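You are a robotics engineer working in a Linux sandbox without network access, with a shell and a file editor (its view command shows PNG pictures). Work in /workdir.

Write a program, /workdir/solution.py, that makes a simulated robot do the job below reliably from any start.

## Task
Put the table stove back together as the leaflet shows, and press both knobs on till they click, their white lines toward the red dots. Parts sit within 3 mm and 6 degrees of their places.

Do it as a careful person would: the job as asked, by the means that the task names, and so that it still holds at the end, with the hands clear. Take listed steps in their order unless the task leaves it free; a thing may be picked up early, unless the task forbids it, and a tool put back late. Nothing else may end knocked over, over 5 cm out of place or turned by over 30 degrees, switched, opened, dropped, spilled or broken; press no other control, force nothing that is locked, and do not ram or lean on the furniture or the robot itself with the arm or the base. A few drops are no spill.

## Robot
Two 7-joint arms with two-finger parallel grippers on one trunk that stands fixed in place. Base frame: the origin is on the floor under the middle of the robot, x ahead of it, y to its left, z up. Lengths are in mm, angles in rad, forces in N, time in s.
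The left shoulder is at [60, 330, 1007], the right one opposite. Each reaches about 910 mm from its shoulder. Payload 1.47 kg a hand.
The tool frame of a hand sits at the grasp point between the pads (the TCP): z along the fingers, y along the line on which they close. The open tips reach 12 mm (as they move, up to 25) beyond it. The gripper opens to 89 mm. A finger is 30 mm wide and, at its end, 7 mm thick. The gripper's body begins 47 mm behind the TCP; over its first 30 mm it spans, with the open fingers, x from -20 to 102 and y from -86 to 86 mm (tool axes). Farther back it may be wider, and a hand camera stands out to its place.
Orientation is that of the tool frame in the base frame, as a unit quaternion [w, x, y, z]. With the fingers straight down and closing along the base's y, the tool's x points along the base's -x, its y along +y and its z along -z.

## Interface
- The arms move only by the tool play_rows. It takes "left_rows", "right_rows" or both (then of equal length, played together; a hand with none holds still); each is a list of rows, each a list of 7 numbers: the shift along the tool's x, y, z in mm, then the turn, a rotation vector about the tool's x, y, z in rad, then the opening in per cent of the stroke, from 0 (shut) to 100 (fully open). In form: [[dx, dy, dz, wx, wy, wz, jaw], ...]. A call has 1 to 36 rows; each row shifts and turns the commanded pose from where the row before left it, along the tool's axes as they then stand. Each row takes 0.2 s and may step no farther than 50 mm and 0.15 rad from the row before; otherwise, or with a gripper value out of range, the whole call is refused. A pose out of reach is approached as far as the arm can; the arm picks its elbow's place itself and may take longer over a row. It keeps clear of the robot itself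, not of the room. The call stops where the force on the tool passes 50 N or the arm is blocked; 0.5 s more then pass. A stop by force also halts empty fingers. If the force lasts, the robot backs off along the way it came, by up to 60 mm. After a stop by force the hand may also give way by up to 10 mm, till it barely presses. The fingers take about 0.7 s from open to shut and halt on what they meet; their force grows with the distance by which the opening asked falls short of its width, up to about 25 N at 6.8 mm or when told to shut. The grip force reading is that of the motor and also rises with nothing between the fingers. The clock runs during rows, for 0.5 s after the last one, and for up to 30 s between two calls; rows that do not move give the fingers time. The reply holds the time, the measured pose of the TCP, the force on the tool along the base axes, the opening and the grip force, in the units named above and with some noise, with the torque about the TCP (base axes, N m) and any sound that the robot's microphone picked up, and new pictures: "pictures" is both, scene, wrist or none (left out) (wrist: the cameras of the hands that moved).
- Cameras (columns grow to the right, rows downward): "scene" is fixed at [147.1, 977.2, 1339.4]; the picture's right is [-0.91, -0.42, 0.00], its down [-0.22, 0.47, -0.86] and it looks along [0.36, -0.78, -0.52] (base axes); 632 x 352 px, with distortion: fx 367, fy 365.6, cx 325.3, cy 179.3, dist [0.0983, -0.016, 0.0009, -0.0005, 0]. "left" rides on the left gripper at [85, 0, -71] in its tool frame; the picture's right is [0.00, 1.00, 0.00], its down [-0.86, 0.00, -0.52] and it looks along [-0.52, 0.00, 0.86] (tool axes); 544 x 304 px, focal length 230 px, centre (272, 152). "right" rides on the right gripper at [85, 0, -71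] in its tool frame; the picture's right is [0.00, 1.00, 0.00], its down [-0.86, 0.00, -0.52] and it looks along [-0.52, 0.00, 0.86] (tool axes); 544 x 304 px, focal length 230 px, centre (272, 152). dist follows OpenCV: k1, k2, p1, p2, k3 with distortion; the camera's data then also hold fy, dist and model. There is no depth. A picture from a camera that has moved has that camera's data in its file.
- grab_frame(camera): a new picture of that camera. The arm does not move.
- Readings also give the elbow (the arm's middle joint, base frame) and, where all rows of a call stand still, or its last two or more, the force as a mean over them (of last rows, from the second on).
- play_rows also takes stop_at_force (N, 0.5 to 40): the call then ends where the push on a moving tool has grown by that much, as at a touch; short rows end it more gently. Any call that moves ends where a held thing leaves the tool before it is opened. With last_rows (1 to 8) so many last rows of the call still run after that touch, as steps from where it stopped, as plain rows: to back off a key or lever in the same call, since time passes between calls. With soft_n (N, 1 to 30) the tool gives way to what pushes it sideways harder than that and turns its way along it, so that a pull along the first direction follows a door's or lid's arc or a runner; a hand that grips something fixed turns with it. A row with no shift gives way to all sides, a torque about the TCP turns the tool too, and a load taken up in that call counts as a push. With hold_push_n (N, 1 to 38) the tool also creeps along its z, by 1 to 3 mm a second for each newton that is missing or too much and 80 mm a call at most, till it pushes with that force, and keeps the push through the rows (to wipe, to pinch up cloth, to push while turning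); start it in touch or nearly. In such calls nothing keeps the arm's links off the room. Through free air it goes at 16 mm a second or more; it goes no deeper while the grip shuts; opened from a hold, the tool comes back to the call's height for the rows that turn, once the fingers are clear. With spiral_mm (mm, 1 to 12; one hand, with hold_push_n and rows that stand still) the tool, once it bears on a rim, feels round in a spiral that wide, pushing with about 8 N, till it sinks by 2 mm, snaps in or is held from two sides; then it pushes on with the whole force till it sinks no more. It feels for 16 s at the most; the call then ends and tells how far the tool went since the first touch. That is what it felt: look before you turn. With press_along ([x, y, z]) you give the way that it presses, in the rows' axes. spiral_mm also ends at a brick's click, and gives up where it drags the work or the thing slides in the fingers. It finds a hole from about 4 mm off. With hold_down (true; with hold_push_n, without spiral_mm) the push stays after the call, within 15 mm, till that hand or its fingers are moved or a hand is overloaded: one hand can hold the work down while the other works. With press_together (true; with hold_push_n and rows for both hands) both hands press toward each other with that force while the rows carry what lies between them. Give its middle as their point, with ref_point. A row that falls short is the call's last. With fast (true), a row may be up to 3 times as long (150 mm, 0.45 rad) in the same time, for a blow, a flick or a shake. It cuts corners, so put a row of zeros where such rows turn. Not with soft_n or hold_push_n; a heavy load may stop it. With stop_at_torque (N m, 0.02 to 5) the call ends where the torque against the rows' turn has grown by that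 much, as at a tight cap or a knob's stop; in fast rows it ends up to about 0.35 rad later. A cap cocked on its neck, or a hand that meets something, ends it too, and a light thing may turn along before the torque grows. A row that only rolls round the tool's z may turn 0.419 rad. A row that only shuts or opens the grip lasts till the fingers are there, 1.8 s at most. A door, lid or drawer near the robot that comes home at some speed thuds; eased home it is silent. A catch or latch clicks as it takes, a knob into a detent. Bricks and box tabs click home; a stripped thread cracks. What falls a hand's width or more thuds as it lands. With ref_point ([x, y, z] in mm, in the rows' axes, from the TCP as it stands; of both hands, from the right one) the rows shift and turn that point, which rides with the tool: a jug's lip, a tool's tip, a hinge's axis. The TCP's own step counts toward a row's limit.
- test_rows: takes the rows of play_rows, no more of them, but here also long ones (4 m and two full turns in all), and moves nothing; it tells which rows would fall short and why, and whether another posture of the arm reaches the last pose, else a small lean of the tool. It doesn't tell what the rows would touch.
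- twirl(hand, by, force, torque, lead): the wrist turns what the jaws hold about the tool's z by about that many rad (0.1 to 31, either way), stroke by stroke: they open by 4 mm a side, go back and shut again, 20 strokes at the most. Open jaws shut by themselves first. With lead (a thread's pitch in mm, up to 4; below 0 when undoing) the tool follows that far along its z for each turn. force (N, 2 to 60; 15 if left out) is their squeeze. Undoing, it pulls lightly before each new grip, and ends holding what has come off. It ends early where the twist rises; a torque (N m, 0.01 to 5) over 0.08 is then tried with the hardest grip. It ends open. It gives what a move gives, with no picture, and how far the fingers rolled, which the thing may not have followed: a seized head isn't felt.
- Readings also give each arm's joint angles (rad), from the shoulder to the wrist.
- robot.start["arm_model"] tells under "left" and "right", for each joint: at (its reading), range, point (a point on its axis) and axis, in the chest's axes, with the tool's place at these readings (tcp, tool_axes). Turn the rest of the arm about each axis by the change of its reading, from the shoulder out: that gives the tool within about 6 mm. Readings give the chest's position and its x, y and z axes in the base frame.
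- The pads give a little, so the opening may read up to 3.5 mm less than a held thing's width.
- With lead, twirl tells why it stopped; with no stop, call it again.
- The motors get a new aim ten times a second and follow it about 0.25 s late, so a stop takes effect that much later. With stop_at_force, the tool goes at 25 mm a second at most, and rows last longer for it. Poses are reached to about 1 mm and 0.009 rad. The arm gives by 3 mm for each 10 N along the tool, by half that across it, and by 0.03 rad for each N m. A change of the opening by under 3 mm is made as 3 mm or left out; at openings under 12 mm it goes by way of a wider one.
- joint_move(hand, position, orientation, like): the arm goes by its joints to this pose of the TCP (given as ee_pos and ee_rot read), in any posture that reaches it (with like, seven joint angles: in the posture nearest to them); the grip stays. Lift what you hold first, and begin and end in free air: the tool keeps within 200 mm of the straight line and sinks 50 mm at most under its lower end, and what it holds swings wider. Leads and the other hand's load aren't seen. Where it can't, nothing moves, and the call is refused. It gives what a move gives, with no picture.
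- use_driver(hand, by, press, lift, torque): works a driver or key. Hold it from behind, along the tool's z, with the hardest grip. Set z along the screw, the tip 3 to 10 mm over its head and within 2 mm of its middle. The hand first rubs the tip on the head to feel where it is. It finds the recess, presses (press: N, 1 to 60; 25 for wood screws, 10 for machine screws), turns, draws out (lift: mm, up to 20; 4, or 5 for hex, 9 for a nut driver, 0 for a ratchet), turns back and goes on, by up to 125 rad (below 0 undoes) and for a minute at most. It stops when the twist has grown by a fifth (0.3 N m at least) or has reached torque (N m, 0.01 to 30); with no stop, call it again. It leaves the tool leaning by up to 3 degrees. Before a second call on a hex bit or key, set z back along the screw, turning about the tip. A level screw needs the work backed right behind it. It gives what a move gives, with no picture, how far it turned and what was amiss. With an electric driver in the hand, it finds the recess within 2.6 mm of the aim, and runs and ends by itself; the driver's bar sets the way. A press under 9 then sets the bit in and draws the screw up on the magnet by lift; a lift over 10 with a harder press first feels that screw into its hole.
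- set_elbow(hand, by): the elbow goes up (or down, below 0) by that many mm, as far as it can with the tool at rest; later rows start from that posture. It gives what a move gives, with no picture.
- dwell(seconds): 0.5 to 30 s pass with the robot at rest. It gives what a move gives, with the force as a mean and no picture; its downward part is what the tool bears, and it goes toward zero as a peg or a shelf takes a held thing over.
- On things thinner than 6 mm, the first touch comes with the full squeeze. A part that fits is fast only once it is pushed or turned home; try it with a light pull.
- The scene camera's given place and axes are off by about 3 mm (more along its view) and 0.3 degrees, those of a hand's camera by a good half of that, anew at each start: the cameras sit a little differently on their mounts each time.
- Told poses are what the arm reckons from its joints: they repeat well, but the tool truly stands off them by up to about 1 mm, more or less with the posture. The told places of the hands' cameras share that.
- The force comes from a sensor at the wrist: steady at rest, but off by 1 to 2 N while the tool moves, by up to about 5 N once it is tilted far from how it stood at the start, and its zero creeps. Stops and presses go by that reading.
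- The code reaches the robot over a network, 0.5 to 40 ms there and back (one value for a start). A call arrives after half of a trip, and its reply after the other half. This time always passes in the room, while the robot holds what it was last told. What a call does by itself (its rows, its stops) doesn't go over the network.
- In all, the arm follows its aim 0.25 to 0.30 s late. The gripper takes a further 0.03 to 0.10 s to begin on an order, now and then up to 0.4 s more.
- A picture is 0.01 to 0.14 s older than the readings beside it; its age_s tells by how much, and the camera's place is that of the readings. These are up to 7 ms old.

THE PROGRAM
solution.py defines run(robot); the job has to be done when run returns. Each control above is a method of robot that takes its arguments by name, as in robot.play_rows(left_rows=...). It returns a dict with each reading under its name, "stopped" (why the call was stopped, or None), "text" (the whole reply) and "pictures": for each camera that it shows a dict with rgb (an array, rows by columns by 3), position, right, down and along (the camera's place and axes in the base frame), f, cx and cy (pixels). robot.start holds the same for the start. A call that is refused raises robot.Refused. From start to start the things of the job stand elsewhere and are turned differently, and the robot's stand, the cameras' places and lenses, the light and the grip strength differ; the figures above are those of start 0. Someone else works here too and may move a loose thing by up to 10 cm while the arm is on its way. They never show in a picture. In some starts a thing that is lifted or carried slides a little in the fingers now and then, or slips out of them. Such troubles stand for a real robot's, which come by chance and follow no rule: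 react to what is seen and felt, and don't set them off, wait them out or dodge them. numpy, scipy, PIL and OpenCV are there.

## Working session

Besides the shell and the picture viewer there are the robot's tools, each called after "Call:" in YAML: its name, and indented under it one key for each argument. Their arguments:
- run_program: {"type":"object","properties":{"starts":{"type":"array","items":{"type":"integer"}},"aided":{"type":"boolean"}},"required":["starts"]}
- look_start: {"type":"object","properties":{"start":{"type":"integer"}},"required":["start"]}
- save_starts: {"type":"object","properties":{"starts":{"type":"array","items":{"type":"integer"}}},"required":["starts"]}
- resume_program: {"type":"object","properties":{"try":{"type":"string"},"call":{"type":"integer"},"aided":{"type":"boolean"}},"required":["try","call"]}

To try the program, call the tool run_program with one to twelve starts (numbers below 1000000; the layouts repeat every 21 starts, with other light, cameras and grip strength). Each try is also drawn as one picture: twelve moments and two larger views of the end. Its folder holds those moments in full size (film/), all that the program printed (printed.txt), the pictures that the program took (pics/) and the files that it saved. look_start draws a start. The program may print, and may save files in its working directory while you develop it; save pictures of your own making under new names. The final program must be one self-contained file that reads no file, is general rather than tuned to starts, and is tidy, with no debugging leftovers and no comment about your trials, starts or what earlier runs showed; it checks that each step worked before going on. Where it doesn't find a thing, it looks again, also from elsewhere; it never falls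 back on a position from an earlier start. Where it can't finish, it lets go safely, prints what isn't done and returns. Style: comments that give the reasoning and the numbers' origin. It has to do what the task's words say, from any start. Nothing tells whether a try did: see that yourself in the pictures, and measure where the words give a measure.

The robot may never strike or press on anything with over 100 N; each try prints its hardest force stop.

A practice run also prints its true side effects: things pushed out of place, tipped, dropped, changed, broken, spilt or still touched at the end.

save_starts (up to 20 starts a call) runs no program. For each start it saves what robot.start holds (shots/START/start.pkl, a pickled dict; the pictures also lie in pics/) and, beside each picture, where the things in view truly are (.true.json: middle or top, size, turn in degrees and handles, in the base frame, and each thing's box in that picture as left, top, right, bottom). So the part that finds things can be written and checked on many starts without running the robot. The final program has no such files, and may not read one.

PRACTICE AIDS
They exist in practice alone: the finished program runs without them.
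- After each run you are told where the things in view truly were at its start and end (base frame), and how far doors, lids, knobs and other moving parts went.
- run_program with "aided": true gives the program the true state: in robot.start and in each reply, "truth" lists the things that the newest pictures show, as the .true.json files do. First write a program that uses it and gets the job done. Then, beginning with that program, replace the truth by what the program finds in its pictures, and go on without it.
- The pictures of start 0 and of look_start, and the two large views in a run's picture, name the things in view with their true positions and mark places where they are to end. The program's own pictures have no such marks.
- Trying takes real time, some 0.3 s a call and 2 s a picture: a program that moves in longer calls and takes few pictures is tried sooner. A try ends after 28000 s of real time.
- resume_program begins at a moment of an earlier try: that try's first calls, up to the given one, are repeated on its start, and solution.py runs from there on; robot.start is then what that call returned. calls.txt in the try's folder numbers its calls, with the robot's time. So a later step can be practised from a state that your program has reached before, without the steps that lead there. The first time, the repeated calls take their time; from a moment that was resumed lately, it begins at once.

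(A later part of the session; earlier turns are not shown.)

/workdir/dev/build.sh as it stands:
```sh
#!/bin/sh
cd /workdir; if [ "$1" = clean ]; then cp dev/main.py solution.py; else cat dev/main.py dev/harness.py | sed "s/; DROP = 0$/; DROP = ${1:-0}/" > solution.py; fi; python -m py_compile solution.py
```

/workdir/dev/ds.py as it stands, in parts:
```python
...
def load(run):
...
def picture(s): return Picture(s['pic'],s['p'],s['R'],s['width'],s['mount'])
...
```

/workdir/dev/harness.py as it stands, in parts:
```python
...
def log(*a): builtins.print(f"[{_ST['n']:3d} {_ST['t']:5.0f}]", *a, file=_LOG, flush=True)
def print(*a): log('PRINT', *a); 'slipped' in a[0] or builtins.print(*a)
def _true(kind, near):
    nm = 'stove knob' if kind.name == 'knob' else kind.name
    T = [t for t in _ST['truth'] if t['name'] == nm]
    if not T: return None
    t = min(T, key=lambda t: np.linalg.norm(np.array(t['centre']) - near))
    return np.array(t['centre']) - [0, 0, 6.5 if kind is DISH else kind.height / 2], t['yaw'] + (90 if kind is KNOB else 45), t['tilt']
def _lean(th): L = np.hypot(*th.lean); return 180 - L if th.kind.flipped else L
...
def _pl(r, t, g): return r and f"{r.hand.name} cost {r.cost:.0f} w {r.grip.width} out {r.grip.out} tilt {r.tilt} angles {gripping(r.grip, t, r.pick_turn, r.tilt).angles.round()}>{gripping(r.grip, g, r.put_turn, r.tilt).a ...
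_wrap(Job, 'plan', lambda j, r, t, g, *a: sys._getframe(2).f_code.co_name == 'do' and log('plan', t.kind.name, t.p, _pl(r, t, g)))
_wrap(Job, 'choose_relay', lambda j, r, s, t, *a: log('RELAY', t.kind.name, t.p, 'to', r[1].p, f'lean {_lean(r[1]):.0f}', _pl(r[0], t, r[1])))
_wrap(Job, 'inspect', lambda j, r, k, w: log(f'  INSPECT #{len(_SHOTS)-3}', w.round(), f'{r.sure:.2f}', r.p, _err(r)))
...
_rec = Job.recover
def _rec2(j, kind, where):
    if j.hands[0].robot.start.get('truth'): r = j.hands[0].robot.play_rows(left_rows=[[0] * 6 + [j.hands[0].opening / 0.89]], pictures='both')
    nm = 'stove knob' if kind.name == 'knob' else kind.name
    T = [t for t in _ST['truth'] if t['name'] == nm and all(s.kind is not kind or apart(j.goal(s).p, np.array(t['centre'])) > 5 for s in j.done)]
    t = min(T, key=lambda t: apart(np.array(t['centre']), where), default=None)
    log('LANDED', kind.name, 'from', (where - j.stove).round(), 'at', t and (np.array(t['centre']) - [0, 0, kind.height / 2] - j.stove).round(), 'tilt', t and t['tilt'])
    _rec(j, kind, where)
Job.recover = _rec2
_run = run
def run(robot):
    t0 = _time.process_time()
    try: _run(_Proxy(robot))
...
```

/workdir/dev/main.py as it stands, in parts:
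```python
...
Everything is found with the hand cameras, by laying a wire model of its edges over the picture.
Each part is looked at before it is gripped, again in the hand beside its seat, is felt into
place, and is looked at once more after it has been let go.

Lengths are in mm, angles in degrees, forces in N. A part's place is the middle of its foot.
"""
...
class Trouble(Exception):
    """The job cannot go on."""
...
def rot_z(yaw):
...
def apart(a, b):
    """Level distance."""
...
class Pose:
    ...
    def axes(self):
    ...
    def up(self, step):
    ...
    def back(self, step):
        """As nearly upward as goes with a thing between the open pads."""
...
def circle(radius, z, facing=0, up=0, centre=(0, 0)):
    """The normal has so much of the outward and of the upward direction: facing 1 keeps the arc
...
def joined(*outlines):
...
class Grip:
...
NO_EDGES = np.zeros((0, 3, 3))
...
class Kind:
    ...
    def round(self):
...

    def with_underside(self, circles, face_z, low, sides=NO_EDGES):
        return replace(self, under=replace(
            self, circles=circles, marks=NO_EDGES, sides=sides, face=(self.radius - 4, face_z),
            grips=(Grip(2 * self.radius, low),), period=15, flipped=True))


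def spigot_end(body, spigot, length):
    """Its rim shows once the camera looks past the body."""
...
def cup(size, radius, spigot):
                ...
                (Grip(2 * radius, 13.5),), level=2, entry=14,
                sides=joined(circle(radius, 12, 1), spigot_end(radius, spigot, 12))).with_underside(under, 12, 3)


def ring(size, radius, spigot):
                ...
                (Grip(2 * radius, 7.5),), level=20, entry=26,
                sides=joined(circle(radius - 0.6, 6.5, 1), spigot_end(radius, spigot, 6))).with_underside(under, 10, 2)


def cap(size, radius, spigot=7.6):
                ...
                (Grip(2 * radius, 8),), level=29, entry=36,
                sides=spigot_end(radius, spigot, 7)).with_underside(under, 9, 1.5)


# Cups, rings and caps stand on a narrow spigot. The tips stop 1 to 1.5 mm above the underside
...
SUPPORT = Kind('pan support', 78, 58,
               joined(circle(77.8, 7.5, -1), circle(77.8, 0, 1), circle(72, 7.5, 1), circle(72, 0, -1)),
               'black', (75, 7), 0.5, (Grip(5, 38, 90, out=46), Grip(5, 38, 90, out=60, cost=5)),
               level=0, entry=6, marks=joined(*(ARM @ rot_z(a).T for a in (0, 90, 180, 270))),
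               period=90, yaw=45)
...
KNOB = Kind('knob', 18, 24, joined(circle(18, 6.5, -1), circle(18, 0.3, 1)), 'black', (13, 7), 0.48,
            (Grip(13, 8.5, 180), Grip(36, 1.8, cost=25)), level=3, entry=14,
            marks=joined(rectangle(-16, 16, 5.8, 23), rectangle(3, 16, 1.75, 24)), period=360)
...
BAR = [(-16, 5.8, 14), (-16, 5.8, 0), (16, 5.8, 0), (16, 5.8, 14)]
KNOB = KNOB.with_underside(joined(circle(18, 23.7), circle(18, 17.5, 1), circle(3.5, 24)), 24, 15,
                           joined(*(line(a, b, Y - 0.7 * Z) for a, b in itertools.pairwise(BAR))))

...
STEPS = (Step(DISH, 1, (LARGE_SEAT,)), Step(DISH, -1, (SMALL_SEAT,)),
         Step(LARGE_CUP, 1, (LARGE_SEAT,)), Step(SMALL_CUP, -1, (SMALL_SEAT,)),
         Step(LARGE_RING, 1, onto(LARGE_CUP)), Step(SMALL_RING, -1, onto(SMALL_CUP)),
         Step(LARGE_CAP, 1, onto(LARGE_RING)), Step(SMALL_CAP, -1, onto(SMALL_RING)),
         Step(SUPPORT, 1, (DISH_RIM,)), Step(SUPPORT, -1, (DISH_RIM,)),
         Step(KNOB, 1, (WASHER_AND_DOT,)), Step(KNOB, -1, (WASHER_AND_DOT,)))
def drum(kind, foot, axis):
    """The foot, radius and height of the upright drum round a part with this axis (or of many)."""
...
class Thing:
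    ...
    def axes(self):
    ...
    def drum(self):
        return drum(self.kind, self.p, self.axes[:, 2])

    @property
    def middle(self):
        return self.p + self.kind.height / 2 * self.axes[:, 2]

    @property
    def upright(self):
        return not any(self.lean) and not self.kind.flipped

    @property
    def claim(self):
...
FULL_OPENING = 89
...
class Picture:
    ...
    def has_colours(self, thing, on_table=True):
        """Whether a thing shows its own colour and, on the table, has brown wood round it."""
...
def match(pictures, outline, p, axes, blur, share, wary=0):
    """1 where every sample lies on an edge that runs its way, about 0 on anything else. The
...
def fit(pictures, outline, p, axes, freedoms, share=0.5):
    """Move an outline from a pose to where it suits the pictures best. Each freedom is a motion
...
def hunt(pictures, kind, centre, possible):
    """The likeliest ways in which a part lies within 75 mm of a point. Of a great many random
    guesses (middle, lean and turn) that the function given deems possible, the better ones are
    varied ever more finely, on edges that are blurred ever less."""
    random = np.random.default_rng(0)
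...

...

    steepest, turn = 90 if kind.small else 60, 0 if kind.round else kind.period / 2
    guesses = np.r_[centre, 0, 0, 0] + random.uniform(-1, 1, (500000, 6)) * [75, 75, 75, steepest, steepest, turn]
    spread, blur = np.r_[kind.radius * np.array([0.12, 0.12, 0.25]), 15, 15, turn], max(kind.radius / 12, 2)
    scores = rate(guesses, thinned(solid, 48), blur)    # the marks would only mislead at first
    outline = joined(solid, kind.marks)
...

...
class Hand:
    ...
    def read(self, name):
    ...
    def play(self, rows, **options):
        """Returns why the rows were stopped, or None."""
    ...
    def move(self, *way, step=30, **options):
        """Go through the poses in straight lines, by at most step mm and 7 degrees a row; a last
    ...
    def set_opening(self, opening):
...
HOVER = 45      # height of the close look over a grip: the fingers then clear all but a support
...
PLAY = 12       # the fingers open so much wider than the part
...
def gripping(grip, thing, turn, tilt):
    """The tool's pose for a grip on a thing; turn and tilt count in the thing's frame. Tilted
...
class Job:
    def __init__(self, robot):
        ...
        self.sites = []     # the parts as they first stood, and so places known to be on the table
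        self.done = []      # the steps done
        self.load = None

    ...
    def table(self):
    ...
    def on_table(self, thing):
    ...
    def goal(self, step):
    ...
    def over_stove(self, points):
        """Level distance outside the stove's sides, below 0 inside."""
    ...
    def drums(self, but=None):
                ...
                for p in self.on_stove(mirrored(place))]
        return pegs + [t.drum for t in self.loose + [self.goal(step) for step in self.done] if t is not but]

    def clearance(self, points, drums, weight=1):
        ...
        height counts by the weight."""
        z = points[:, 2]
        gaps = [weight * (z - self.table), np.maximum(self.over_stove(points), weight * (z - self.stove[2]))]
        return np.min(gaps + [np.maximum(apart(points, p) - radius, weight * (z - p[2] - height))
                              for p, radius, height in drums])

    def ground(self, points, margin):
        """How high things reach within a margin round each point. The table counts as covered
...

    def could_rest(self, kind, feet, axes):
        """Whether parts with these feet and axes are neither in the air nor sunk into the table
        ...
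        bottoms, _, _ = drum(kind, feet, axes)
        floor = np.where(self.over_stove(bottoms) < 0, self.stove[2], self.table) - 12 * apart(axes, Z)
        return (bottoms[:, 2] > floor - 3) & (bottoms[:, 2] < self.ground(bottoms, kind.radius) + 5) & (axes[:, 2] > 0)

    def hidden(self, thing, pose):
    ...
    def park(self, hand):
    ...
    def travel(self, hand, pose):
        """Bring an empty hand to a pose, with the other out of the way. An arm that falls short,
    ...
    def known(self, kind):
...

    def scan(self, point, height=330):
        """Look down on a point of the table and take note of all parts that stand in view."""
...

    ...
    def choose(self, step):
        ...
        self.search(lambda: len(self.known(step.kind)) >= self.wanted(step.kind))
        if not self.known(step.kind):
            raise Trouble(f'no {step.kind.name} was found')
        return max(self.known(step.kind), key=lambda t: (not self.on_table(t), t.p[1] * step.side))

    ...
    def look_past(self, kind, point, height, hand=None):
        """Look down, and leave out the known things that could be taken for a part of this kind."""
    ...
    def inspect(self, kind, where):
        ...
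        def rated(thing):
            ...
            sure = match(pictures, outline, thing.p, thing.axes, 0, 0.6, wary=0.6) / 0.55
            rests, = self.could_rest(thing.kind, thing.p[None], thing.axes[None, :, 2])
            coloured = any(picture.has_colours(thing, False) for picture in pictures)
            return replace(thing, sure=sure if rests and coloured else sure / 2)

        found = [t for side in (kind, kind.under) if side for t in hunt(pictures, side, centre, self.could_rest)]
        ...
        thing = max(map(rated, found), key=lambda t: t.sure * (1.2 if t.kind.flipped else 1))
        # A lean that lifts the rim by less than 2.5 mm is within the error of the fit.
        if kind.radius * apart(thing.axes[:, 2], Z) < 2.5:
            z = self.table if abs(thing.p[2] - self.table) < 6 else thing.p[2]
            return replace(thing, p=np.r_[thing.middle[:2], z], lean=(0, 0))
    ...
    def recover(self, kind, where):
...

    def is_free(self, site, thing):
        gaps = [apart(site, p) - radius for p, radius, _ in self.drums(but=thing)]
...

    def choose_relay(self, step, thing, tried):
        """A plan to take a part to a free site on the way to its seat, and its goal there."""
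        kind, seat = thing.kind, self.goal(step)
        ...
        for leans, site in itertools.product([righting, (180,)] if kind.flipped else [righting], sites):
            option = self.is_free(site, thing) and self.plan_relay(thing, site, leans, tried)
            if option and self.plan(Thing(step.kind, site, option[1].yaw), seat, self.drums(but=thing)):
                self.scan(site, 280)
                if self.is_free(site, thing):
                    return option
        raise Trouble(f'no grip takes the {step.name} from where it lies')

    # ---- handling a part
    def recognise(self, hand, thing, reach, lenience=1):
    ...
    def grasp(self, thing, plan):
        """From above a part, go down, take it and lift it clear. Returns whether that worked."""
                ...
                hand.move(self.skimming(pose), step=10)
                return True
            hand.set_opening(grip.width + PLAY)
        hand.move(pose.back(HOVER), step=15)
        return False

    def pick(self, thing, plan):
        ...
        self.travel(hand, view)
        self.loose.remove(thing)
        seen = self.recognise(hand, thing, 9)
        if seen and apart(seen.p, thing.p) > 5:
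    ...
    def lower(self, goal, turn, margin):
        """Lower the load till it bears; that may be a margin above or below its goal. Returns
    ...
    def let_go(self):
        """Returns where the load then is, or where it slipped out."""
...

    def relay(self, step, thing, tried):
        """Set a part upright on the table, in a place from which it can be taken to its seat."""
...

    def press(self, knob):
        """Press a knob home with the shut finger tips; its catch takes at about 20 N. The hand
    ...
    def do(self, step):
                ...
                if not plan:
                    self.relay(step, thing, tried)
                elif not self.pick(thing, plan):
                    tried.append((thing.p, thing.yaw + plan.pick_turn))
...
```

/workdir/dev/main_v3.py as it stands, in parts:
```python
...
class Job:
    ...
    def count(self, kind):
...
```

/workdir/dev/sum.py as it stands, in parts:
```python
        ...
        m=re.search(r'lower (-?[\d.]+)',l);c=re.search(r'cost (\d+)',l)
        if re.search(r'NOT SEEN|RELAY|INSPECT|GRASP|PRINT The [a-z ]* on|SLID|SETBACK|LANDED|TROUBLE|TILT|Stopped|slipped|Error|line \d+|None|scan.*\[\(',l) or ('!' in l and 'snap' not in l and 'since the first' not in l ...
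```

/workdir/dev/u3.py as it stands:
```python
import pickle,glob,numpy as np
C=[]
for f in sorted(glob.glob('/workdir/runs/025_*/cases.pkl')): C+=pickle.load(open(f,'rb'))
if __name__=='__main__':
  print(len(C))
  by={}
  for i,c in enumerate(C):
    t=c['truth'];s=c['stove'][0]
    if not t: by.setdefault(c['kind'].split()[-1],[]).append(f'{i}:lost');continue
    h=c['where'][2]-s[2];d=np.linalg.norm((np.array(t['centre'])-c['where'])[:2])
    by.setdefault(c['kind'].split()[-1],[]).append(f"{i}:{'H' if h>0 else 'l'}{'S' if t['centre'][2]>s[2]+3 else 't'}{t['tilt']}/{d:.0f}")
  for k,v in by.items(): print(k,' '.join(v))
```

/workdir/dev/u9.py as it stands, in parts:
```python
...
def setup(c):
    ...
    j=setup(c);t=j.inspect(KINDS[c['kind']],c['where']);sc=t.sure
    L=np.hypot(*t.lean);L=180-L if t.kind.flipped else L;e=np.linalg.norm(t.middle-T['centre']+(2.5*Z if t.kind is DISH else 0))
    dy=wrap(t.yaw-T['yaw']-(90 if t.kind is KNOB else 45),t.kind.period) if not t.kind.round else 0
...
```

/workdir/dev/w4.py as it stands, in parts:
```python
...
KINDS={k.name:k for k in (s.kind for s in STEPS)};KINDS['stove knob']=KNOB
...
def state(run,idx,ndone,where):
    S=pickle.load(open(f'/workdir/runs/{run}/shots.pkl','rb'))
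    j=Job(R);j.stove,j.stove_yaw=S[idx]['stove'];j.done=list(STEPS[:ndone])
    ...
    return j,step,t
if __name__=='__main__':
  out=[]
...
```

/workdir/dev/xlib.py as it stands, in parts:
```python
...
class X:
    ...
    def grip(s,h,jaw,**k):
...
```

```bash
cd /workdir/dev; python - <<'EOF'
s=open('main.py').read()
def rep(a,b):
    global s
    assert s.count(a)==1,(s.count(a),a)
    s=s.replace(a,b)
rep('''"""The likeliest ways in which a part lies within 75 mm of a point. Of a great many random
    guesses (middle, lean and turn) that the function given deems possible, the better ones are
    varied ever more finely, on edges that are blurred ever less."""''','''"""The likeliest ways in which a part lies near a point. Of a great many random guesses
    (middle, lean and yaw) that the function given deems possible, the better ones are varied
    ever more finely, on edges that are blurred ever less."""''')
rep("""    steepest, turn = 90 if kind.small else 60, 0 if kind.round else kind.period / 2
    guesses = np.r_[centre, 0, 0, 0] + random.uniform(-1, 1, (500000, 6)) * [75, 75, 75, steepest, steepest, turn]
    spread, blur = np.r_[kind.radius * np.array([0.12, 0.12, 0.25]), 15, 15, turn], max(kind.radius / 12, 2)
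""","""    reach, lean, turn = 55 + kind.radius, 90 if kind.small else 60, kind.period / 2
    guesses = np.r_[centre, 0, 0, 0] + random.uniform(-1, 1, (500000, 6)) * [reach, reach, 75, lean, lean, turn]
    spread, blur = np.r_[kind.radius * np.array([0.12, 0.12, 0.25]), 15, 15, turn], max(kind.radius / 12, 2)
""")
open('main.py','w').write(s)
u=open('u9.py').read()
u=u.replace("    L=np.hypot(*t.lean);","    pickle.dump((t.kind.name,t.kind.flipped,t.p-j.stove,t.yaw,t.lean,np.linalg.norm(t.middle-T['centre']),T['tilt']),open(f'/tmp/land/{i}.pkl','wb'))\n    L=np.hypot(*t.lean);")
open('u9.py','w').write(u)
EOF
mkdir -p /tmp/land; export OMP_NUM_THREADS=1; (python u9.py all 0 > /tmp/u9_0.txt 2>&1 &) ; timeout 570 python u9.py all 1 > /tmp/u9_1.txt 2>&1; cat /tmp/u9_*.txt | wc -l
```

```text
121
```

```bash
cd /workdir/dev; cat /tmp/u9_*.txt | wc -l; grep -h BAD /tmp/u9_*.txt | sort -n; python - <<'EOF'
s=open('main.py').read()
def rep(a,b):
    global s
    assert s.count(a)==1,(s.count(a),a)
    s=s.replace(a,b)
rep("""        return drum(self.kind, self.p, self.axes[:, 2])

""","""        return drum(self.kind, self.p, self.axes[:, 2])

    @cached_property
    def drums(self):
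        \"\"\"Drums that hold the thing closely: a pan support is a low ring with room between its arms.\"\"\"
        if self.kind is not SUPPORT or not self.upright:
            return [self.drum]
        return [(self.p, SUPPORT.radius, 8)] + [(self.p + out * rot_z(self.yaw + turn)[:, 0], 12, SUPPORT.height)
                                                for turn in (0, 90, 180, 270) for out in (36, 52, 68)]

""")
rep("""        return pegs + [t.drum for t in self.loose + [self.goal(step) for step in self.done] if t is not but]
""","""        things = self.loose + [self.goal(step) for step in self.done]
        return pegs + [each for t in things if t is not but for each in t.drums]
""")
rep("""        z = points[:, 2]
        gaps = [weight * (z - self.table), np.maximum(self.over_stove(points), weight * (z - self.stove[2]))]
        return np.min(gaps + [np.maximum(apart(points, p) - radius, weight * (z - p[2] - height))
                              for p, radius, height in drums])
""","""        z, (feet, radii, heights) = points[:, 2], (np.array(column)[:, None] for column in zip(*drums))
        return min(np.min(weight * (z - self.table)),
                   np.maximum(self.over_stove(points), weight * (z - self.stove[2])).min(),
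                   np.maximum(apart(points, feet) - radii, weight * (z - feet[..., 2] - heights)).min())

    def room(self, point, thing):
        \"\"\"The level gap round a thing if it stood at this point of the table.\"\"\"
        gaps = [apart(point, p) - radius for p, radius, _ in self.drums(but=thing)]
        return min(self.over_stove(point), *gaps) - thing.kind.radius
""")
a=s.index("    def is_free("); b=s.index("    def choose_relay(")
s=s[:a]+s[b:]
rep("option = self.is_free(site, thing) and","option = self.room(site, thing) > 8 and")
rep("""                if self.is_free(site, thing):
                    return option
        raise Trouble(f'no grip takes the {step.name} from where it lies')
""","""                if self.room(site, thing) > 8:
                    return option
        return None
""")
rep('''"""A plan to take a part to a free site on the way to its seat, and its goal there."""''','''"""A plan to take a part to a free site on the way to its seat, and its goal there; or None."""''')
a=s.index("    def relay(self"); b=s.index("    def press(self")
s=s[:a]+'''    def relay(self, thing, plan, goal):
        """Set a part down elsewhere on the table. Returns where it then is."""
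        plan.hand.opening = min(plan.grip.width + PLAY, FULL_OPENING)
        reached = self.travel(plan.hand, gripping(plan.grip, thing, plan.pick_turn, plan.tilt).back(HOVER))
        self.forget(thing)
        if not (reached and self.grasp(thing, plan)):
            return thing.middle
        self.lower(goal, plan.put_turn, 16)
        where = self.let_go()
        self.park(plan.hand)    # steep tilts leave the arm in an awkward posture
        return where

    def drag(self, thing):
        """Draw a small part that is hemmed in on the table 45 mm into the open, with the shut
        finger tips on its top. Returns where it then is."""
        foot, _, height = thing.drum
        front = min(t.p[0] for t in self.sites)     # the table may end before this
        way = max(circle(45, 0)[:, 0], key=lambda way: sum(
            min(self.room(foot + share * way, thing), foot[0] + way[0] - front + 20) for share in (0.3, 0.6, 1)))
        top = Thing(replace(thing.kind, grips=(Grip(0, height),), period=360), foot, 0)
        plan = self.plan(top, replace(top, p=foot + way), self.drums(but=thing))
        if not (plan and thing.kind.small and self.over_stove(foot) > 0):
            raise Trouble(f'no grip gets at the {thing.kind.name} where it lies')
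        hand, pose = plan.hand, gripping(plan.grip, top, plan.pick_turn, plan.tilt)
        hand.set_opening(0)
        if self.travel(hand, pose.up(10)) and hand.move(pose.up(-12), step=2, stop_at_force=3):
            rows = [[0] * 6] * 4 + [[*way @ hand.axes / 15, 0, 0, 0]] * 15
            hand.play(rows, hold_push_n=5, press_along=(-hand.axes[2]).tolist())
        self.forget(thing)
        return hand.p

    def set_right(self, step, thing, tried):
        """Bring a part that no grip takes straight to its seat a step nearer to one that does."""
        option = self.choose_relay(step, thing, tried)
        if option:
            tried.append((thing.p, thing.yaw + option[0].pick_turn))
        self.recover(step.kind, self.relay(thing, *option) if option else self.drag(thing))

'''+s[b:]
rep("                    self.relay(step, thing, tried)\n","                    self.set_right(step, thing, tried)\n")
rep("""    def scan(self, point, height=330):""","""    def forget(self, thing):
        self.loose = [t for t in self.loose if apart(t.p, thing.p) > 10]

    def scan(self, point, height=330):""")
rep("""        self.loose.remove(thing)
        seen = self.recognise(hand, thing, 9)""","""        self.forget(thing)
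        seen = self.recognise(hand, thing, 9)""")
open('main.py','w').write(s)
h=open('harness.py').read()
h=h.replace("lambda j, r, s, t, *a: log('RELAY', t.kind.name, t.p, 'to', r[1].p, f'lean {_lean(r[1]):.0f}', _pl(r[0], t, r[1])))","lambda j, r, s, t, *a: log('RELAY', t.kind.name, t.p, 'to', r and r[1].p, r and f'lean {_lean(r[1]):.0f}', r and _pl(r[0], t, r[1])))")
h=h.replace("sys._getframe(2).f_code.co_name == 'do' and","sys._getframe(2).f_code.co_name in ('do', 'drag') and")
open('harness.py','w').write(h)
EOF
cat > w6.py <<'EOF'
from w4 import *
import glob,time,random
KINDS['stove knob']=KNOB
def layout(run):
    S=pickle.load(open(run+'/shots.pkl','rb'));j=Job(R);j.stove,j.stove_yaw=S[10]['stove'];first={}
    for s in S[:10]:
        for t in s['truth']:
            if t['name'] in KINDS and not any(np.linalg.norm(np.subtract(t['centre'],u['centre']))<20 for u in first.values()): first[len(first)]=t
    sites=[Thing(KINDS[t['name']],np.r_[t['centre'][:2],j.table],t['yaw']+(90 if 'knob' in t['name'] else 45)) for t in first.values()]
    return j.stove,j.stove_yaw,sites
LAY=[l for l in map(layout,sorted(glob.glob('/workdir/runs/02[6789]_*'))) if len(l[2])==12]
def scene(lay,k):
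    j=Job(R);j.stove,j.stove_yaw,j.sites=lay;j.done=list(STEPS[:k]);j.scan=lambda *a:None;j.loose=list(j.sites)
    for s in STEPS[:k+1]: j.loose.remove(max(j.known(s.kind),key=lambda t:t.p[1]*s.side))
    return j
def outcome(j,step,t):
    j.loose.append(t)
    if j.on_table(t) and j.plan(t,j.goal(step),j.drums(but=t)): return 'direct'
    o=j.choose_relay(step,t,[])
    if o: return 'asis' if t.kind.flipped and not any(o[1].lean) else 'relay'
    j.travel=lambda *a:False
    for h in j.hands: h.set_opening=lambda o:None;h.reply={h.name+'_ee_pos':[0,0,0]}
    try: j.drag(t);return 'drag'
    except Trouble: return 'NONE'
if __name__=='__main__':
  rnd=random.Random(int(sys.argv[1]));cnt={}
  for f in sorted(glob.glob('/tmp/land/*.pkl'))[int(sys.argv[1])::2]:
    name,fl,p,yaw,lean,err,tilt=pickle.load(open(f,'rb'))
    if err>4: continue
    ks=[k for k,s in enumerate(STEPS) if s.kind.name==name];k=min(ks,key=lambda k:-STEPS[k].side*p[1]);step=STEPS[k]
    for _ in range(8):
        j=scene(rnd.choice(LAY),k);t=Thing(step.kind.under if fl else step.kind,j.stove+p,yaw,lean)
        if all(apart(t.p,x.p)>t.drum[1]+x.kind.radius for x in j.loose): break
    else: continue
    t0=time.time();o=outcome(j,step,t);cnt[o]=cnt.get(o,0)+1
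    if o not in('direct','relay') or time.time()-t0>20: print(f,name,p.round(),tilt,j.stove.round(),o,round(time.time()-t0),flush=True)
  print(cnt)
EOF
export OMP_NUM_THREADS=1; (python w6.py 0 > /tmp/w6_0.txt 2>&1 &) ; timeout 560 python w6.py 1 > /tmp/w6_1.txt 2>&1; cat /tmp/w6_?.txt
```

```text
128
13 large cap tilt 97 d 13.0 | 1.10 e9.3 L10 yaw0 12s BAD
19 knob tilt 123 d 45.0 | 0.73 e1.2 L123 yaw0 13s BAD
22 drip dish tilt 7 d 28.0 | 0.73 e2.2 L7 yaw0 6s BAD
29 pan support tilt 180 d 218.0 | 0.50 e354.2 L67 yaw27 8s BAD
36 small cup tilt 50 d 20.0 | 0.67 e43.9 L162 yaw0 9s BAD
73 large cap tilt 0 d 99.0 | 0.79 e13.0 L0 yaw0 12s BAD
91 large ring tilt 90 d 47.0 | 0.51 e9.1 L107 yaw0 11s BAD
93 large cap tilt 97 d 61.0 | 0.94 e72.5 L180 yaw0 12s BAD
94 small cap tilt 180 d 170.0 | 0.72 e219.7 L18 yaw0 12s BAD
102 knob tilt 107 d 200.0 | 0.52 e279.1 L80 yaw-23 13s BAD
103 knob tilt 0 d 278.0 | 0.69 e874.1 L166 yaw0 14s BAD
119 small cap tilt 0 d 116.0 | 0.69 e226.1 L20 yaw0 11s BAD
/tmp/land/19.pkl knob [ 14. 265. -67.] 123 [637. -50. 813.] drag 17
/tmp/land/57.pkl knob [ -88. -101.  -72.] 0 [637.  -0. 812.] drag 9
/tmp/land/75.pkl small burner cap [  68. -179.   -1.] 180 [ 588. -101.  812.] NONE 10
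{'direct': 12, 'relay': 44, 'drag': 1, 'NONE': 1}
```

```bash
cd /workdir/dev; tail -n 5 /tmp/w6_0.txt; cat > w2.py <<'EOF'
from u9 import *
for i in [int(a) for a in sys.argv[1].split(',')]:
    c=C[i];j=setup(c);kind=KINDS[c['kind']];T=c['truth']
    centre=np.r_[c['where'][:2],j.stove[2]]
    pics=[j.look_past(kind,centre,0) for _ in range(3)]
    print(i,T,j.stove)
    for side in (kind,kind.under):
        if side:
            L=[(t,match(pics,joined(t.kind.outline,t.kind.sides),t.p,t.axes,0,0.6,wary=0.6)) for t in hunt(pics,side,centre,j.could_rest)]
            for t,s in sorted(L,key=lambda f:-f[1])[:2]:
                print('  ',side.flipped,round(s,2),t.middle.round(),np.round(t.lean),[bool(p.has_colours(t,False)) for p in pics],j.could_rest(t.kind,t.p[None],t.axes[None,:,2]),t.drum[0],j.over_stove(t.drum[0]),j.ground(t.drum[0][None],kind.radius))
EOF
python w2.py 22,91,13,93
```

```text
/tmp/land/19.pkl knob [ 14. 265. -67.] 123 [637. -50. 813.] drag 17
{'relay': 44, 'direct': 14, 'drag': 1}
22 {'name': 'drip dish', 'centre': [634.0, -274.0, 820.0], 'size': [128.0, 128.0, 13.0], 'yaw': -67.0, 'tilt': 7, 'foot_top_z': [803.0, 836.0]} [637.48 -49.38 810.67]
   False 0.8 [ 635. -274.  815.] [ 7. -0.] [True, True, True] [False] [ 634.82 -273.64  803.77] -10.729100724434119 [810.67]
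   False 0.8 [ 635. -274.  815.] [ 7. -1.] [True, True, True] [False] [ 634.81 -273.64  803.76] -10.729474318188068 [810.67]
91 {'name': 'large burner ring', 'centre': [533.0, 68.0, 769.0], 'size': [58.0, 58.0, 16.0], 'yaw': -90.0, 'tilt': 90, 'foot_top_z': [740.0, 798.0]} [636.29 -48.37 812.42]
   False 0.36 [533.  69. 769.] [ -0. -90.] [True, True, True] [False] [533.17  69.01 739.54] 33.58954404654145 [764.42]
   False 0.36 [533.  69. 769.] [ -0. -90.] [True, True, True] [False] [533.17  69.01 739.54] 33.589928409212405 [764.42]
   True 0.29 [531.  68. 771.] [ 1. 96.] [True, True, True] [False] [530.69  68.2  740.95] 36.06705980923181 [764.42]
   True 0.28 [531.  69. 778.] [-1. 73.] [True, True, True] [ True] [531.35  68.75 747.8 ] 35.4059255736652 [764.42]
13 {'name': 'large burner cap', 'centre': [658.0, 182.0, 833.0], 'size': [44.0, 44.0, 16.0], 'yaw': 119.0, 'tilt': 97, 'foot_top_z': [807.0, 860.0]} [637.9   49.86 812.6 ]
   False 0.61 [652. 185. 826.] [ -3. -10.] [True, True, True] [ True] [652.27 185.39 814.82] -82.84598342991774 [844.]
   False 0.6 [652. 186. 827.] [-4. -9.] [True, True, True] [ True] [652.15 185.63 815.49] -82.72404722196774 [844.]
   True 0.45 [653. 187. 828.] [  6. -26.] [True, True, True] [ True] [652.66 187.17 811.43] -83.2288887989981 [844.]
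   True 0.44 [652. 189. 827.] [ 13. -13.] [True, True, True] [ True] [652.32 189.37 811.88] -82.87588981130548 [844.]
93 {'name': 'large burner cap', 'centre': [554.0, -136.0, 762.0], 'size': [44.0, 44.0, 16.0], 'yaw': -156.0, 'tilt': 97, 'foot_top_z': [738.0, 786.0]} [636.29 -48.37 812.42]
   False 0.5 [504. -92. 764.] [ -7. -11.] [False, False, False] [ True] [503.51 -92.02 750.64] 63.98095932294669 [764.42]
   False 0.48 [503. -92. 764.] [ -7. -11.] [False, False, False] [ True] [502.92 -91.58 750.89] 64.56401676575203 [764.42]
   True 0.52 [500. -87. 759.] [ 2. -4.] [True, True, True] [ True] [500.5  -87.19 749.21] 66.96886333230822 [764.42]
   True 0.52 [500. -87. 759.] [ 1. -3.] [True, True, True] [ True] [500.19 -86.97 749.63] 67.27966966590716 [764.42]
```

```bash
cd /workdir/dev; python - <<'EOF'
s=open('main.py').read()
def rep(a,b):
    global s
    assert s.count(a)==1,(s.count(a),a)
    s=s.replace(a,b)
rep("""    def with_underside(self, circles, face_z, low, sides=NO_EDGES):
        return replace(self, under=replace(
            self, circles=circles, marks=NO_EDGES, sides=sides, face=(self.radius - 4, face_z),
            grips=(Grip(2 * self.radius, low),), period=15, flipped=True))
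""","""    def with_underside(self, circles, face_z, grips, sides=NO_EDGES):
        return replace(self, under=replace(self, circles=circles, marks=NO_EDGES, sides=sides, grips=grips,
                                           face=(self.radius - 4, face_z), period=15, flipped=True))
""")
rep("""                sides=joined(circle(radius, 12, 1), spigot_end(radius, spigot, 12))).with_underside(under, 12, 3)
""","""                sides=joined(circle(radius, 12, 1), spigot_end(radius, spigot, 12))
                ).with_underside(under, 12, (Grip(2 * radius, 3), Grip(2 * spigot, 13.5, cost=20)))
""")
rep("""                sides=joined(circle(radius - 0.6, 6.5, 1), spigot_end(radius, spigot, 6))).with_underside(under, 10, 2)
""","""                sides=joined(circle(radius - 0.6, 6.5, 1), spigot_end(radius, spigot, 6))
                ).with_underside(under, 10, (Grip(2 * radius, 2), Grip(2 * spigot, 11, cost=20)))
""")
rep("""                sides=spigot_end(radius, spigot, 7)).with_underside(under, 9, 1.5)
""","""                sides=spigot_end(radius, spigot, 7)
                ).with_underside(under, 9, (Grip(2 * radius, 1.5), Grip(2 * spigot, 10.5, cost=20)))
""")
rep("circle(3.5, 24)), 24, 15,\n","circle(3.5, 24)), 24, (Grip(36, 15),),\n")
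rep("""    def could_rest(self, kind, feet, axes):""","""    def floor(self, points):
        return np.where(self.over_stove(points) < 0, self.stove[2], self.table)

    def could_rest(self, kind, feet, axes):""")
rep("""        floor = np.where(self.over_stove(bottoms) < 0, self.stove[2], self.table) - 12 * apart(axes, Z)
        return (bottoms[:, 2] > floor - 3) & (bottoms[:, 2] < self.ground(bottoms, kind.radius) + 5) & (axes[:, 2] > 0)
""","""        lowest, highest = self.floor(bottoms) - 12 * apart(axes, Z) - 3, self.ground(bottoms, kind.radius) + 5
        return (lowest < bottoms[:, 2]) & (bottoms[:, 2] < highest) & (axes[:, 2] > 0)
""")
rep("""            rests, = self.could_rest(thing.kind, thing.p[None], thing.axes[None, :, 2])
            coloured = any(picture.has_colours(thing, False) for picture in pictures)
            return replace(thing, sure=sure if rests and coloured else sure / 2)
""","""            sunk = thing.middle[2] < self.floor(thing.middle)
            coloured = any(picture.has_colours(thing, False) for picture in pictures)
            return replace(thing, sure=sure if coloured and not sunk else sure / 2)
""")
open('main.py','w').write(s)
h=open('harness.py').read()
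h=h.replace("""    _rec(j, kind, where)
Job.recover""","""    _rec(j, kind, where)
    th = j.loose[-1] if j.loose else None
    if DROP and DROP.get('drag') and th and th.kind.name == kind.name and kind.small and j.over_stove(th.p) > 0 and _ST['step'] not in _ST.setdefault('dragged', []):
        _ST['dragged'].append(_ST['step']); w = j.drag(th); log('DRAGGED', th.p, 'to', w); _rec(j, kind, w)
Job.recover""")
open('harness.py','w').write(h)
EOF
sed -i 's/NOT SEEN|RELAY/NOT SEEN|DRAG|RELAY/' sum.py
./build.sh "dict(drag=1,cup=0.5,ring=0.5,cap=0.5,knob=0.7)"; grep "DROP = " ../solution.py
```

```text
_RNG = np.random.default_rng(); DROP = dict(drag=1,cup=0.5,ring=0.5,cap=0.5,knob=0.7)
```

Call:
run_program:
  starts: [63,68,69,70]
  aided: true

```text
start 63: the program ran to its end; ended at 961 s after 392 calls; force stops 0; side effects: none; picture: runs/030_start63/film.png
truly, at the start (base frame, mm): drip dish middle [547.0, 513.0, 746.0], turned -134.0 degrees; large burner cup middle [463.0, 150.0, 752.0], turned -73.0 degrees; large burner ring middle [458.0, 48.0, 748.0], turned -122.0 degrees; large burner cap middle [457.0, -119.0, 748.0], turned -112.0 degrees; pan support middle [759.0, 481.0, 769.0], turned -78.0 degrees; drip dish middle [535.0, -450.0, 746.0], turned -34.0 degrees; small burner cup middle [444.0, -41.0, 752.0], turned -112.0 degrees; small burner ring middle [449.0, -187.0, 748.0], turned -86.0 degrees; small burner cap middle [429.0, 238.0, 748.0], turned -72.0 degrees; pan support middle [745.0, -411.0, 769.0], turned 17.0 degrees; stove knob middle [619.0, 344.0, 752.0], turned 117.0 degrees; stove knob middle [465.0, -285.0, 752.0], turned -77.0 degrees; table stove middle [651.0, 0.0, 783.0], turned -90.0 degrees
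truly, at the end (base frame, mm): drip dish middle [663.0, 129.0, 818.0], turned -164.0 degrees; large burner cup middle [663.0, 128.0, 826.0], turned -59.0 degrees; large burner ring middle [663.0, 128.0, 840.0], turned 22.0 degrees; large burner cap middle [664.0, 129.0, 849.0], turned -64.0 degrees; pan support middle [663.0, 129.0, 841.0], turned 180.0 degrees; drip dish middle [662.0, -127.0, 818.0], turned -4.0 degrees; small burner cup middle [662.0, -128.0, 826.0], turned -127.0 degrees; small burner ring middle [663.0, -127.0, 840.0], turned -43.0 degrees; small burner cap middle [663.0, -127.0, 849.0], turned -107.0 degrees; pan support middle [662.0, -128.0, 841.0], turned 90.0 degrees; stove knob middle [560.0, 36.0, 826.0], turned -90.0 degrees; stove knob middle [560.0, -36.0, 826.0], turned -90.0 degrees
The stove is together, and both knobs have clicked.

start 68: the program ran to its end; ended at 1106 s after 438 calls; force stops 0; side effects: none; picture: runs/030_start68/film.png
truly, at the start (base frame, mm): drip dish middle [496.0, 361.0, 746.0], turned -90.0 degrees; large burner cup middle [463.0, 141.0, 752.0], turned -100.0 degrees; large burner ring middle [464.0, 50.0, 748.0], turned -100.0 degrees; large burner cap middle [472.0, -213.0, 748.0], turned 22.0 degrees; pan support middle [751.0, 328.0, 769.0], turned 16.0 degrees; drip dish middle [510.0, -535.0, 746.0], turned -8.0 degrees; small burner cup middle [459.0, -104.0, 752.0], turned -81.0 degrees; small burner ring middle [529.0, -332.0, 748.0], turned -71.0 degrees; small burner cap middle [423.0, -40.0, 748.0], turned 80.0 degrees; pan support middle [704.0, -460.0, 769.0], turned 69.0 degrees; stove knob middle [446.0, 252.0, 752.0], turned 106.0 degrees; stove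 knob middle [452.0, -287.0, 752.0], turned -180.0 degrees; table stove middle [652.0, -50.0, 783.0], turned -90.0 degrees
truly, at the end (base frame, mm): drip dish middle [662.0, 77.0, 818.0], turned -120.0 degrees; large burner cup middle [662.0, 78.0, 826.0], turned -14.0 degrees; large burner ring middle [662.0, 78.0, 840.0], turned -100.0 degrees; large burner cap middle [663.0, 77.0, 849.0], turned 138.0 degrees; pan support middle [663.0, 77.0, 841.0], turned 0.0 degrees; drip dish middle [663.0, -178.0, 818.0], turned 34.0 degrees; small burner cup middle [662.0, -178.0, 826.0], turned -92.0 degrees; small burner ring middle [663.0, -177.0, 840.0], turned 19.0 degrees; small burner cap middle [664.0, -177.0, 849.0], turned 50.0 degrees; pan support middle [662.0, -178.0, 841.0], turned 90.0 degrees; stove knob middle [560.0, -14.0, 826.0], turned -90.0 degrees; stove knob middle [560.0, -86.0, 826.0], turned -89.0 degrees
The stove is together, and both knobs have clicked.

start 69: the program ran to its end; ended at 1034 s after 431 calls; force stops 0; side effects: none; picture: runs/030_start69/film.png
truly, at the start (base frame, mm): drip dish middle [464.0, 349.0, 746.0], turned -9.0 degrees; large burner cup middle [458.0, 118.0, 752.0], turned -86.0 degrees; large burner ring middle [437.0, -19.0, 748.0], turned -179.0 degrees; large burner cap middle [439.0, -242.0, 748.0], turned -160.0 degrees; pan support middle [680.0, 250.0, 769.0], turned -78.0 degrees; drip dish middle [461.0, -520.0, 746.0], turned 44.0 degrees; small burner cup middle [457.0, -153.0, 752.0], turned -88.0 degrees; small burner ring middle [432.0, -321.0, 748.0], turned -104.0 degrees; small burner cap middle [440.0, -92.0, 748.0], turned 161.0 degrees; pan support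 middle [895.0, -395.0, 769.0], turned 9.0 degrees; stove knob middle [515.0, 186.0, 752.0], turned 166.0 degrees; stove knob middle [646.0, -372.0, 752.0], turned -176.0 degrees; table stove middle [651.0, -100.0, 783.0], turned -90.0 degrees
truly, at the end (base frame, mm): drip dish middle [662.0, 27.0, 818.0], turned -40.0 degrees; large burner cup middle [662.0, 27.0, 826.0], turned -93.0 degrees; large burner ring middle [663.0, 28.0, 840.0], turned -164.0 degrees; large burner cap middle [662.0, 28.0, 849.0], turned -139.0 degrees; pan support middle [662.0, 28.0, 841.0], turned -90.0 degrees; drip dish middle [662.0, -228.0, 818.0], turned 89.0 degrees; small burner cup middle [662.0, -228.0, 826.0], turned -113.0 degrees; small burner ring middle [662.0, -227.0, 840.0], turned -84.0 degrees; small burner cap middle [661.0, -228.0, 849.0], turned 146.0 degrees; pan support middle [663.0, -228.0, 841.0], turned 90.0 degrees; stove knob middle [560.0, -64.0, 826.0], turned -90.0 degrees; stove knob middle [560.0, -136.0, 826.0], turned -90.0 degrees
The stove is together, and both knobs have clicked.

start 70: the program ran to its end; ended at 946 s after 389 calls; force stops 0; side effects: none; picture: runs/030_start70/film.png
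truly, at the start (base frame, mm): drip dish middle [508.0, 383.0, 746.0], turned -16.0 degrees; large burner cup middle [512.0, 169.0, 752.0], turned 1.0 degrees; large burner ring middle [506.0, 92.0, 748.0], turned -87.0 degrees; large burner cap middle [517.0, -116.0, 748.0], turned -87.0 degrees; pan support middle [734.0, 396.0, 769.0], turned 158.0 degrees; drip dish middle [616.0, -369.0, 746.0], turned -170.0 degrees; small burner cup middle [488.0, -50.0, 752.0], turned 108.0 degrees; small burner ring middle [521.0, -207.0, 748.0], turned -88.0 degrees; small burner cap middle [482.0, 12.0, 748.0], turned -97.0 degrees; pan support middle [820.0, -369.0, 769.0], turned -119.0 degrees; stove knob middle [485.0, 246.0, 752.0], turned 133.0 degrees; stove knob middle [492.0, -294.0, 752.0], turned 2.0 degrees; table stove middle [701.0, 0.0, 783.0], turned -90.0 degrees
truly, at the end (base frame, mm): drip dish middle [712.0, 127.0, 818.0], turned -31.0 degrees; large burner cup middle [711.0, 128.0, 826.0], turned 16.0 degrees; large burner ring middle [712.0, 128.0, 840.0], turned -71.0 degrees; large burner cap middle [712.0, 129.0, 849.0], turned -89.0 degrees; pan support middle [712.0, 127.0, 841.0], turned 90.0 degrees; drip dish middle [712.0, -127.0, 818.0], turned -155.0 degrees; small burner cup middle [712.0, -127.0, 826.0], turned 62.0 degrees; small burner ring middle [713.0, -127.0, 840.0], turned 31.0 degrees; small burner cap middle [713.0, -127.0, 849.0], turned -127.0 degrees; pan support middle [711.0, -127.0, 841.0], turned -90.0 degrees; stove knob middle [610.0, 36.0, 826.0], turned -90.0 degrees; stove knob middle [610.0, -36.0, 826.0], turned -90.0 degrees
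The stove is together, and both knobs have clicked.
```

```bash
cd /workdir; python dev/sum.py 030 150 | grep -v "SETBACK it sl\|PRINT \|held thing left\|GRASP True\|  lower\| scan #\|NOT SEEN\|SLID" | grep -v "INSPECT.* 1\.[0-9][0-9] "
```

```text
== 030_start63 [388   961] cpu 195.472668143
[ 92   221] LANDED large burner ring from [  1. 123.  46.] at [-17. 112.  -1.] tilt 0
[101   243] RELAY large burner ring [570.1 113.5 812.7] to [463.8 150.7 740.7] lean 0 right cost 7 w 58 out 0 tilt 0 angles [39. -0.  0.]>[156.  -0.  
[113   280] LANDED large burner ring from [-124.  151.  -64.] at [-125.  151.  -73.] tilt 0
[123   312] DRAGGED [462.3 153.6 740.7] to [449.1 112.3 780.2]
[155   377] LANDED small burner ring from [-104. -179.   20.] at [-123. -185.  -73.] tilt 0
[166   411] DRAGGED [ 465.9 -184.1  740.7] to [ 445.6 -223.2  780.6]
[200   492] LANDED large burner cap from [-102.  -73.   20.] at [-95. -73. -73.] tilt 0
[214   538] DRAGGED [495.8 -72.  738.8] to [453.8 -55.4 780.7]
[223   568] RELAY large burner cap [456.2 -55.  738.3] to [ 535.5 -450.2  740.7] lean 0 right cost 8 w 44 out 0 tilt 0 angles [ 4.  9. -1.]>[-14.  -0.
[233   598] LANDED large burner cap from [ -52. -451.  -66.] at [ -55. -450.  -73.] tilt 0
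[242   625] RELAY large burner cap [ 536.  -449.3  738.8] to [ 535.5 -450.2  740.7] lean 0 right cost 5 w 44 out 0 tilt 0 angles [-4.  8. -1.]>[-14.  
[253   648] LANDED large burner cap from [ -52. -451.  -66.] at [ -55. -450.  -73.] tilt 0
[285   711] LANDED small burner cap from [-124.  170.  -15.] at [-124.  174.  -73.] tilt 0
[297   750] DRAGGED [464.4 176.3 740.7] to [455.5 219.5 780.2]
== 030_start68 [434  1106] cpu 252.0663035680
[ 66   168] LANDED large burner cup from [-44. 172.  24.] at [-140.  176.  -73.] tilt 180
[ 85   230] DRAGGED [447.2 125.9 740.7] to [446.4 169.  787.8]
[ 94   263] RELAY large burner cup [446.6 165.9 740.7] to [507.8 361.2 784.8] lean 72 left cost 71 w 56 out 0 tilt -45 angles [124. -45.   0.]>[ 4. 63
[105   302] LANDED large burner cup from [-91. 410. -47.] at [-119.  409.  -73.] tilt 0
[179   452] LANDED large burner cap from [-58. -36.  34.] at [-170.  -60.  -73.] tilt 180
[190   479]   INSPECT #50 [529. -86. 847.] 0.44 [ 588.  -165.1  829.9] err [178.2 -55.8  85.3] TILT 180 seen 115
[205   533] DRAGGED [ 417.4 -109.3  740.7] to [ 451.2 -136.6  780.5]
[216   569] RELAY large burner cap [ 449.8 -135.3  740.7] to [504.  360.9 776.6] lean 72 left cost 73 w 44 out 0 tilt -45 angles [-201.  -45.    0.]>[
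[228   607] LANDED large burner cap from [-90. 410. -49.] at [-109.  414.  -73.] tilt 0
[302   754] LANDED knob from [15. 47. 84.] at [-10.  36.  -1.] tilt 180
[316   800] RELAY knob [577.1 -14.  812. ] to [507.8 361.2 775.2] lean 72 left cost 70 w 36 out 0 tilt -45 angles [-174.  -45.    0.]>[ 4. 63.  0.]
[327   834] LANDED knob from [-90. 411. -44.] at [-71. 420. -73.] tilt 123
[338   867] DRAGGED [525.5 367.  744.2] to [562.9 367.3 786.9]
[347   893] RELAY knob [534.5 368.5 744.9] to [504.9 361.  780.4] lean 45 left cost 70 w 36 out 0 tilt -85 angles [159. -29.  12.]>[ 4. 50.  0.]
[358   930] LANDED knob from [-91. 411. -42.] at [-109.  414.  -73.] tilt 0
[396  1011] LANDED knob from [-113. -184.   -8.] at [-125. -209.  -73.] tilt 0
[407  1044] DRAGGED [ 462.3 -258.3  740.7] to [ 454.5 -301.6  788.8]
== 030_start69 [426  1034] cpu 221.035292135
[ 66   168] LANDED large burner cup from [  3. 165.  39.] at [-32. 177.  -1.] tilt 0
[ 75   190] RELAY large burner cup [555.7  76.7 812. ] to [457.7 116.8 740.6] lean 0 left cost 0 w 56 out 0 tilt 0 angles [-23.  -0.   0.]>[-28.  -0. 
[ 85   216] LANDED large burner cup from [-130.  216.  -61.] at [-130.  217.  -73.] tilt 0
[ 97   255] DRAGGED [458.9 116.5 740.6] to [449.9  74.9 781.3]
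[113   295] LANDED large burner cup from [-138.  175.  -23.] at [-136.  177.  -73.] tilt 0
[148   371] LANDED small burner cup from [  15. -132.   39.] at [ -17. -116.   -1.] tilt 0
[159   400] RELAY small burner cup [ 571.7 -215.8  812.5] to [ 457.8 -153.1  740.6] lean 0 right cost 4 w 44 out 0 tilt 0 angles [ 9. -0.  0.]>[-36.  
[169   426] LANDED small burner cup from [-129.  -53.  -60.] at [-130.  -53.  -73.] tilt 0
[181   466] DRAGGED [ 458.4 -152.8  740.6] to [ 477.  -194.3  786.2]
[226   562] LANDED small burner ring from [-114. -203.    4.] at [-122. -209.  -73.] tilt 0
[237   596] DRAGGED [ 466.3 -308.8  740.6] to [ 453.2 -349.8  780.4]
[274   685] LANDED large burner cap from [-136. -121.  -14.] at [-148. -139.  -73.] tilt 0
[289   733] DRAGGED [ 440.7 -238.6  740.6] to [ 458.5 -280.3  779.6]
[364   884] LANDED knob from [-72. 218.  24.] at [-79. 275. -73.] tilt 0
[381   937] DRAGGED [509.1 174.8 740.6] to [507.9 218.5 788.3]
== 030_start70 [385   946] cpu 195.967222531
[117   280] LANDED small burner ring from [   5. -149.   46.] at [  -7. -156.    1.] tilt 0
[126   301] RELAY small burner ring [ 628.5 -157.6  812.5] to [ 521.2 -208.6  739.3] lean 0 right cost 10 w 46 out 0 tilt 0 angles [17. -0.  0.]>[165.
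[137   332] LANDED small burner ring from [-115. -207.  -62.] at [-113. -208.  -71.] tilt 0
[148   365] DRAGGED [ 521.6 -208.7  739.3] to [ 492.9 -176.9  779.7]
[180   435] LANDED large burner cap from [-68. -25.  20.] at [-106.  -49.  -71.] tilt 180
[199   505] DRAGGED [528.5 -51.  739.3] to [506.5 -87.3 779.7]
[210   545] RELAY large burner cap [506.4 -87.  739.3] to [ 622.1 -369.4  775.2] lean 72 right cost 72 w 44 out 0 tilt -45 angles [-118.  -45.    0.]>
[221   583] LANDED large burner cap from [ -21. -367.  -48.] at [ -50. -365.  -71.] tilt 0
[295   730] LANDED knob from [-120.  163.  -24.] at [-126.  182.  -71.] tilt 0
[306   763] DRAGGED [509.9 180.  739.3] to [506.  223.  788.3]
[347   852] LANDED knob from [-116. -278.  -24.] at [-123. -310.  -71.] tilt 0
[358   885] DRAGGED [ 511.4 -312.   739.3] to [ 546.7 -340.9  787.3]
```

```bash
cd /workdir/dev; python - <<'EOF'
s=open('main.py').read()
def rep(a,b):
    global s
    assert s.count(a)==1,(s.count(a),a)
    s=s.replace(a,b)
rep("""        # A lean that lifts the rim by less than 2.5 mm is within the error of the fit.
        if kind.radius * apart(thing.axes[:, 2], Z) < 2.5:
""","""        # A lean that lifts the rim by less than 2.5 mm is within the error of the fit. So is one
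        # of twice that where a small part has nothing to lean on: tipped over, it would lean more.
        alone = kind.small and self.room(thing.middle, thing) > 0
        if kind.radius * apart(thing.axes[:, 2], Z) < (5 if alone else 2.5):
""")
rep("""        self.done = []      # the steps done
""","""        self.missed = []    # the parts as they stood before a grip on them failed
        self.done = []      # the steps done
""")
rep("""        if not self.known(step.kind):
            raise Trouble(f'no {step.kind.name} was found')
""","""        for thing in reversed(self.missed):     # the fingers may have upset it
            if thing.kind is step.kind and not self.known(step.kind):
                self.recover(step.kind, thing.p)
        if not self.known(step.kind):
            raise Trouble(f'no {step.kind.name} was found')
""")
rep("""                return True
        self.scan(thing.p, 280)
""","""                return True
        self.missed.append(thing)
        self.scan(thing.p, 280)
""")
rep("""Each part is looked at before it is gripped, again in the hand beside its seat, is felt into
place, and is looked at once more after it has been let go.
""","""Each part is looked at before it is gripped, again in the hand beside its seat, is felt into
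place, and is looked at once more after it has been let go. A part that has been moved is looked
for anew; one that has fallen is found however it lies, set upright on the table and taken again.
""")
open('main.py','w').write(s)
EOF
./build.sh; awk 'length>120' main.py; python -m pyflakes main.py 2>/dev/null; wc -l main.py
```

```text
1385 main.py
```

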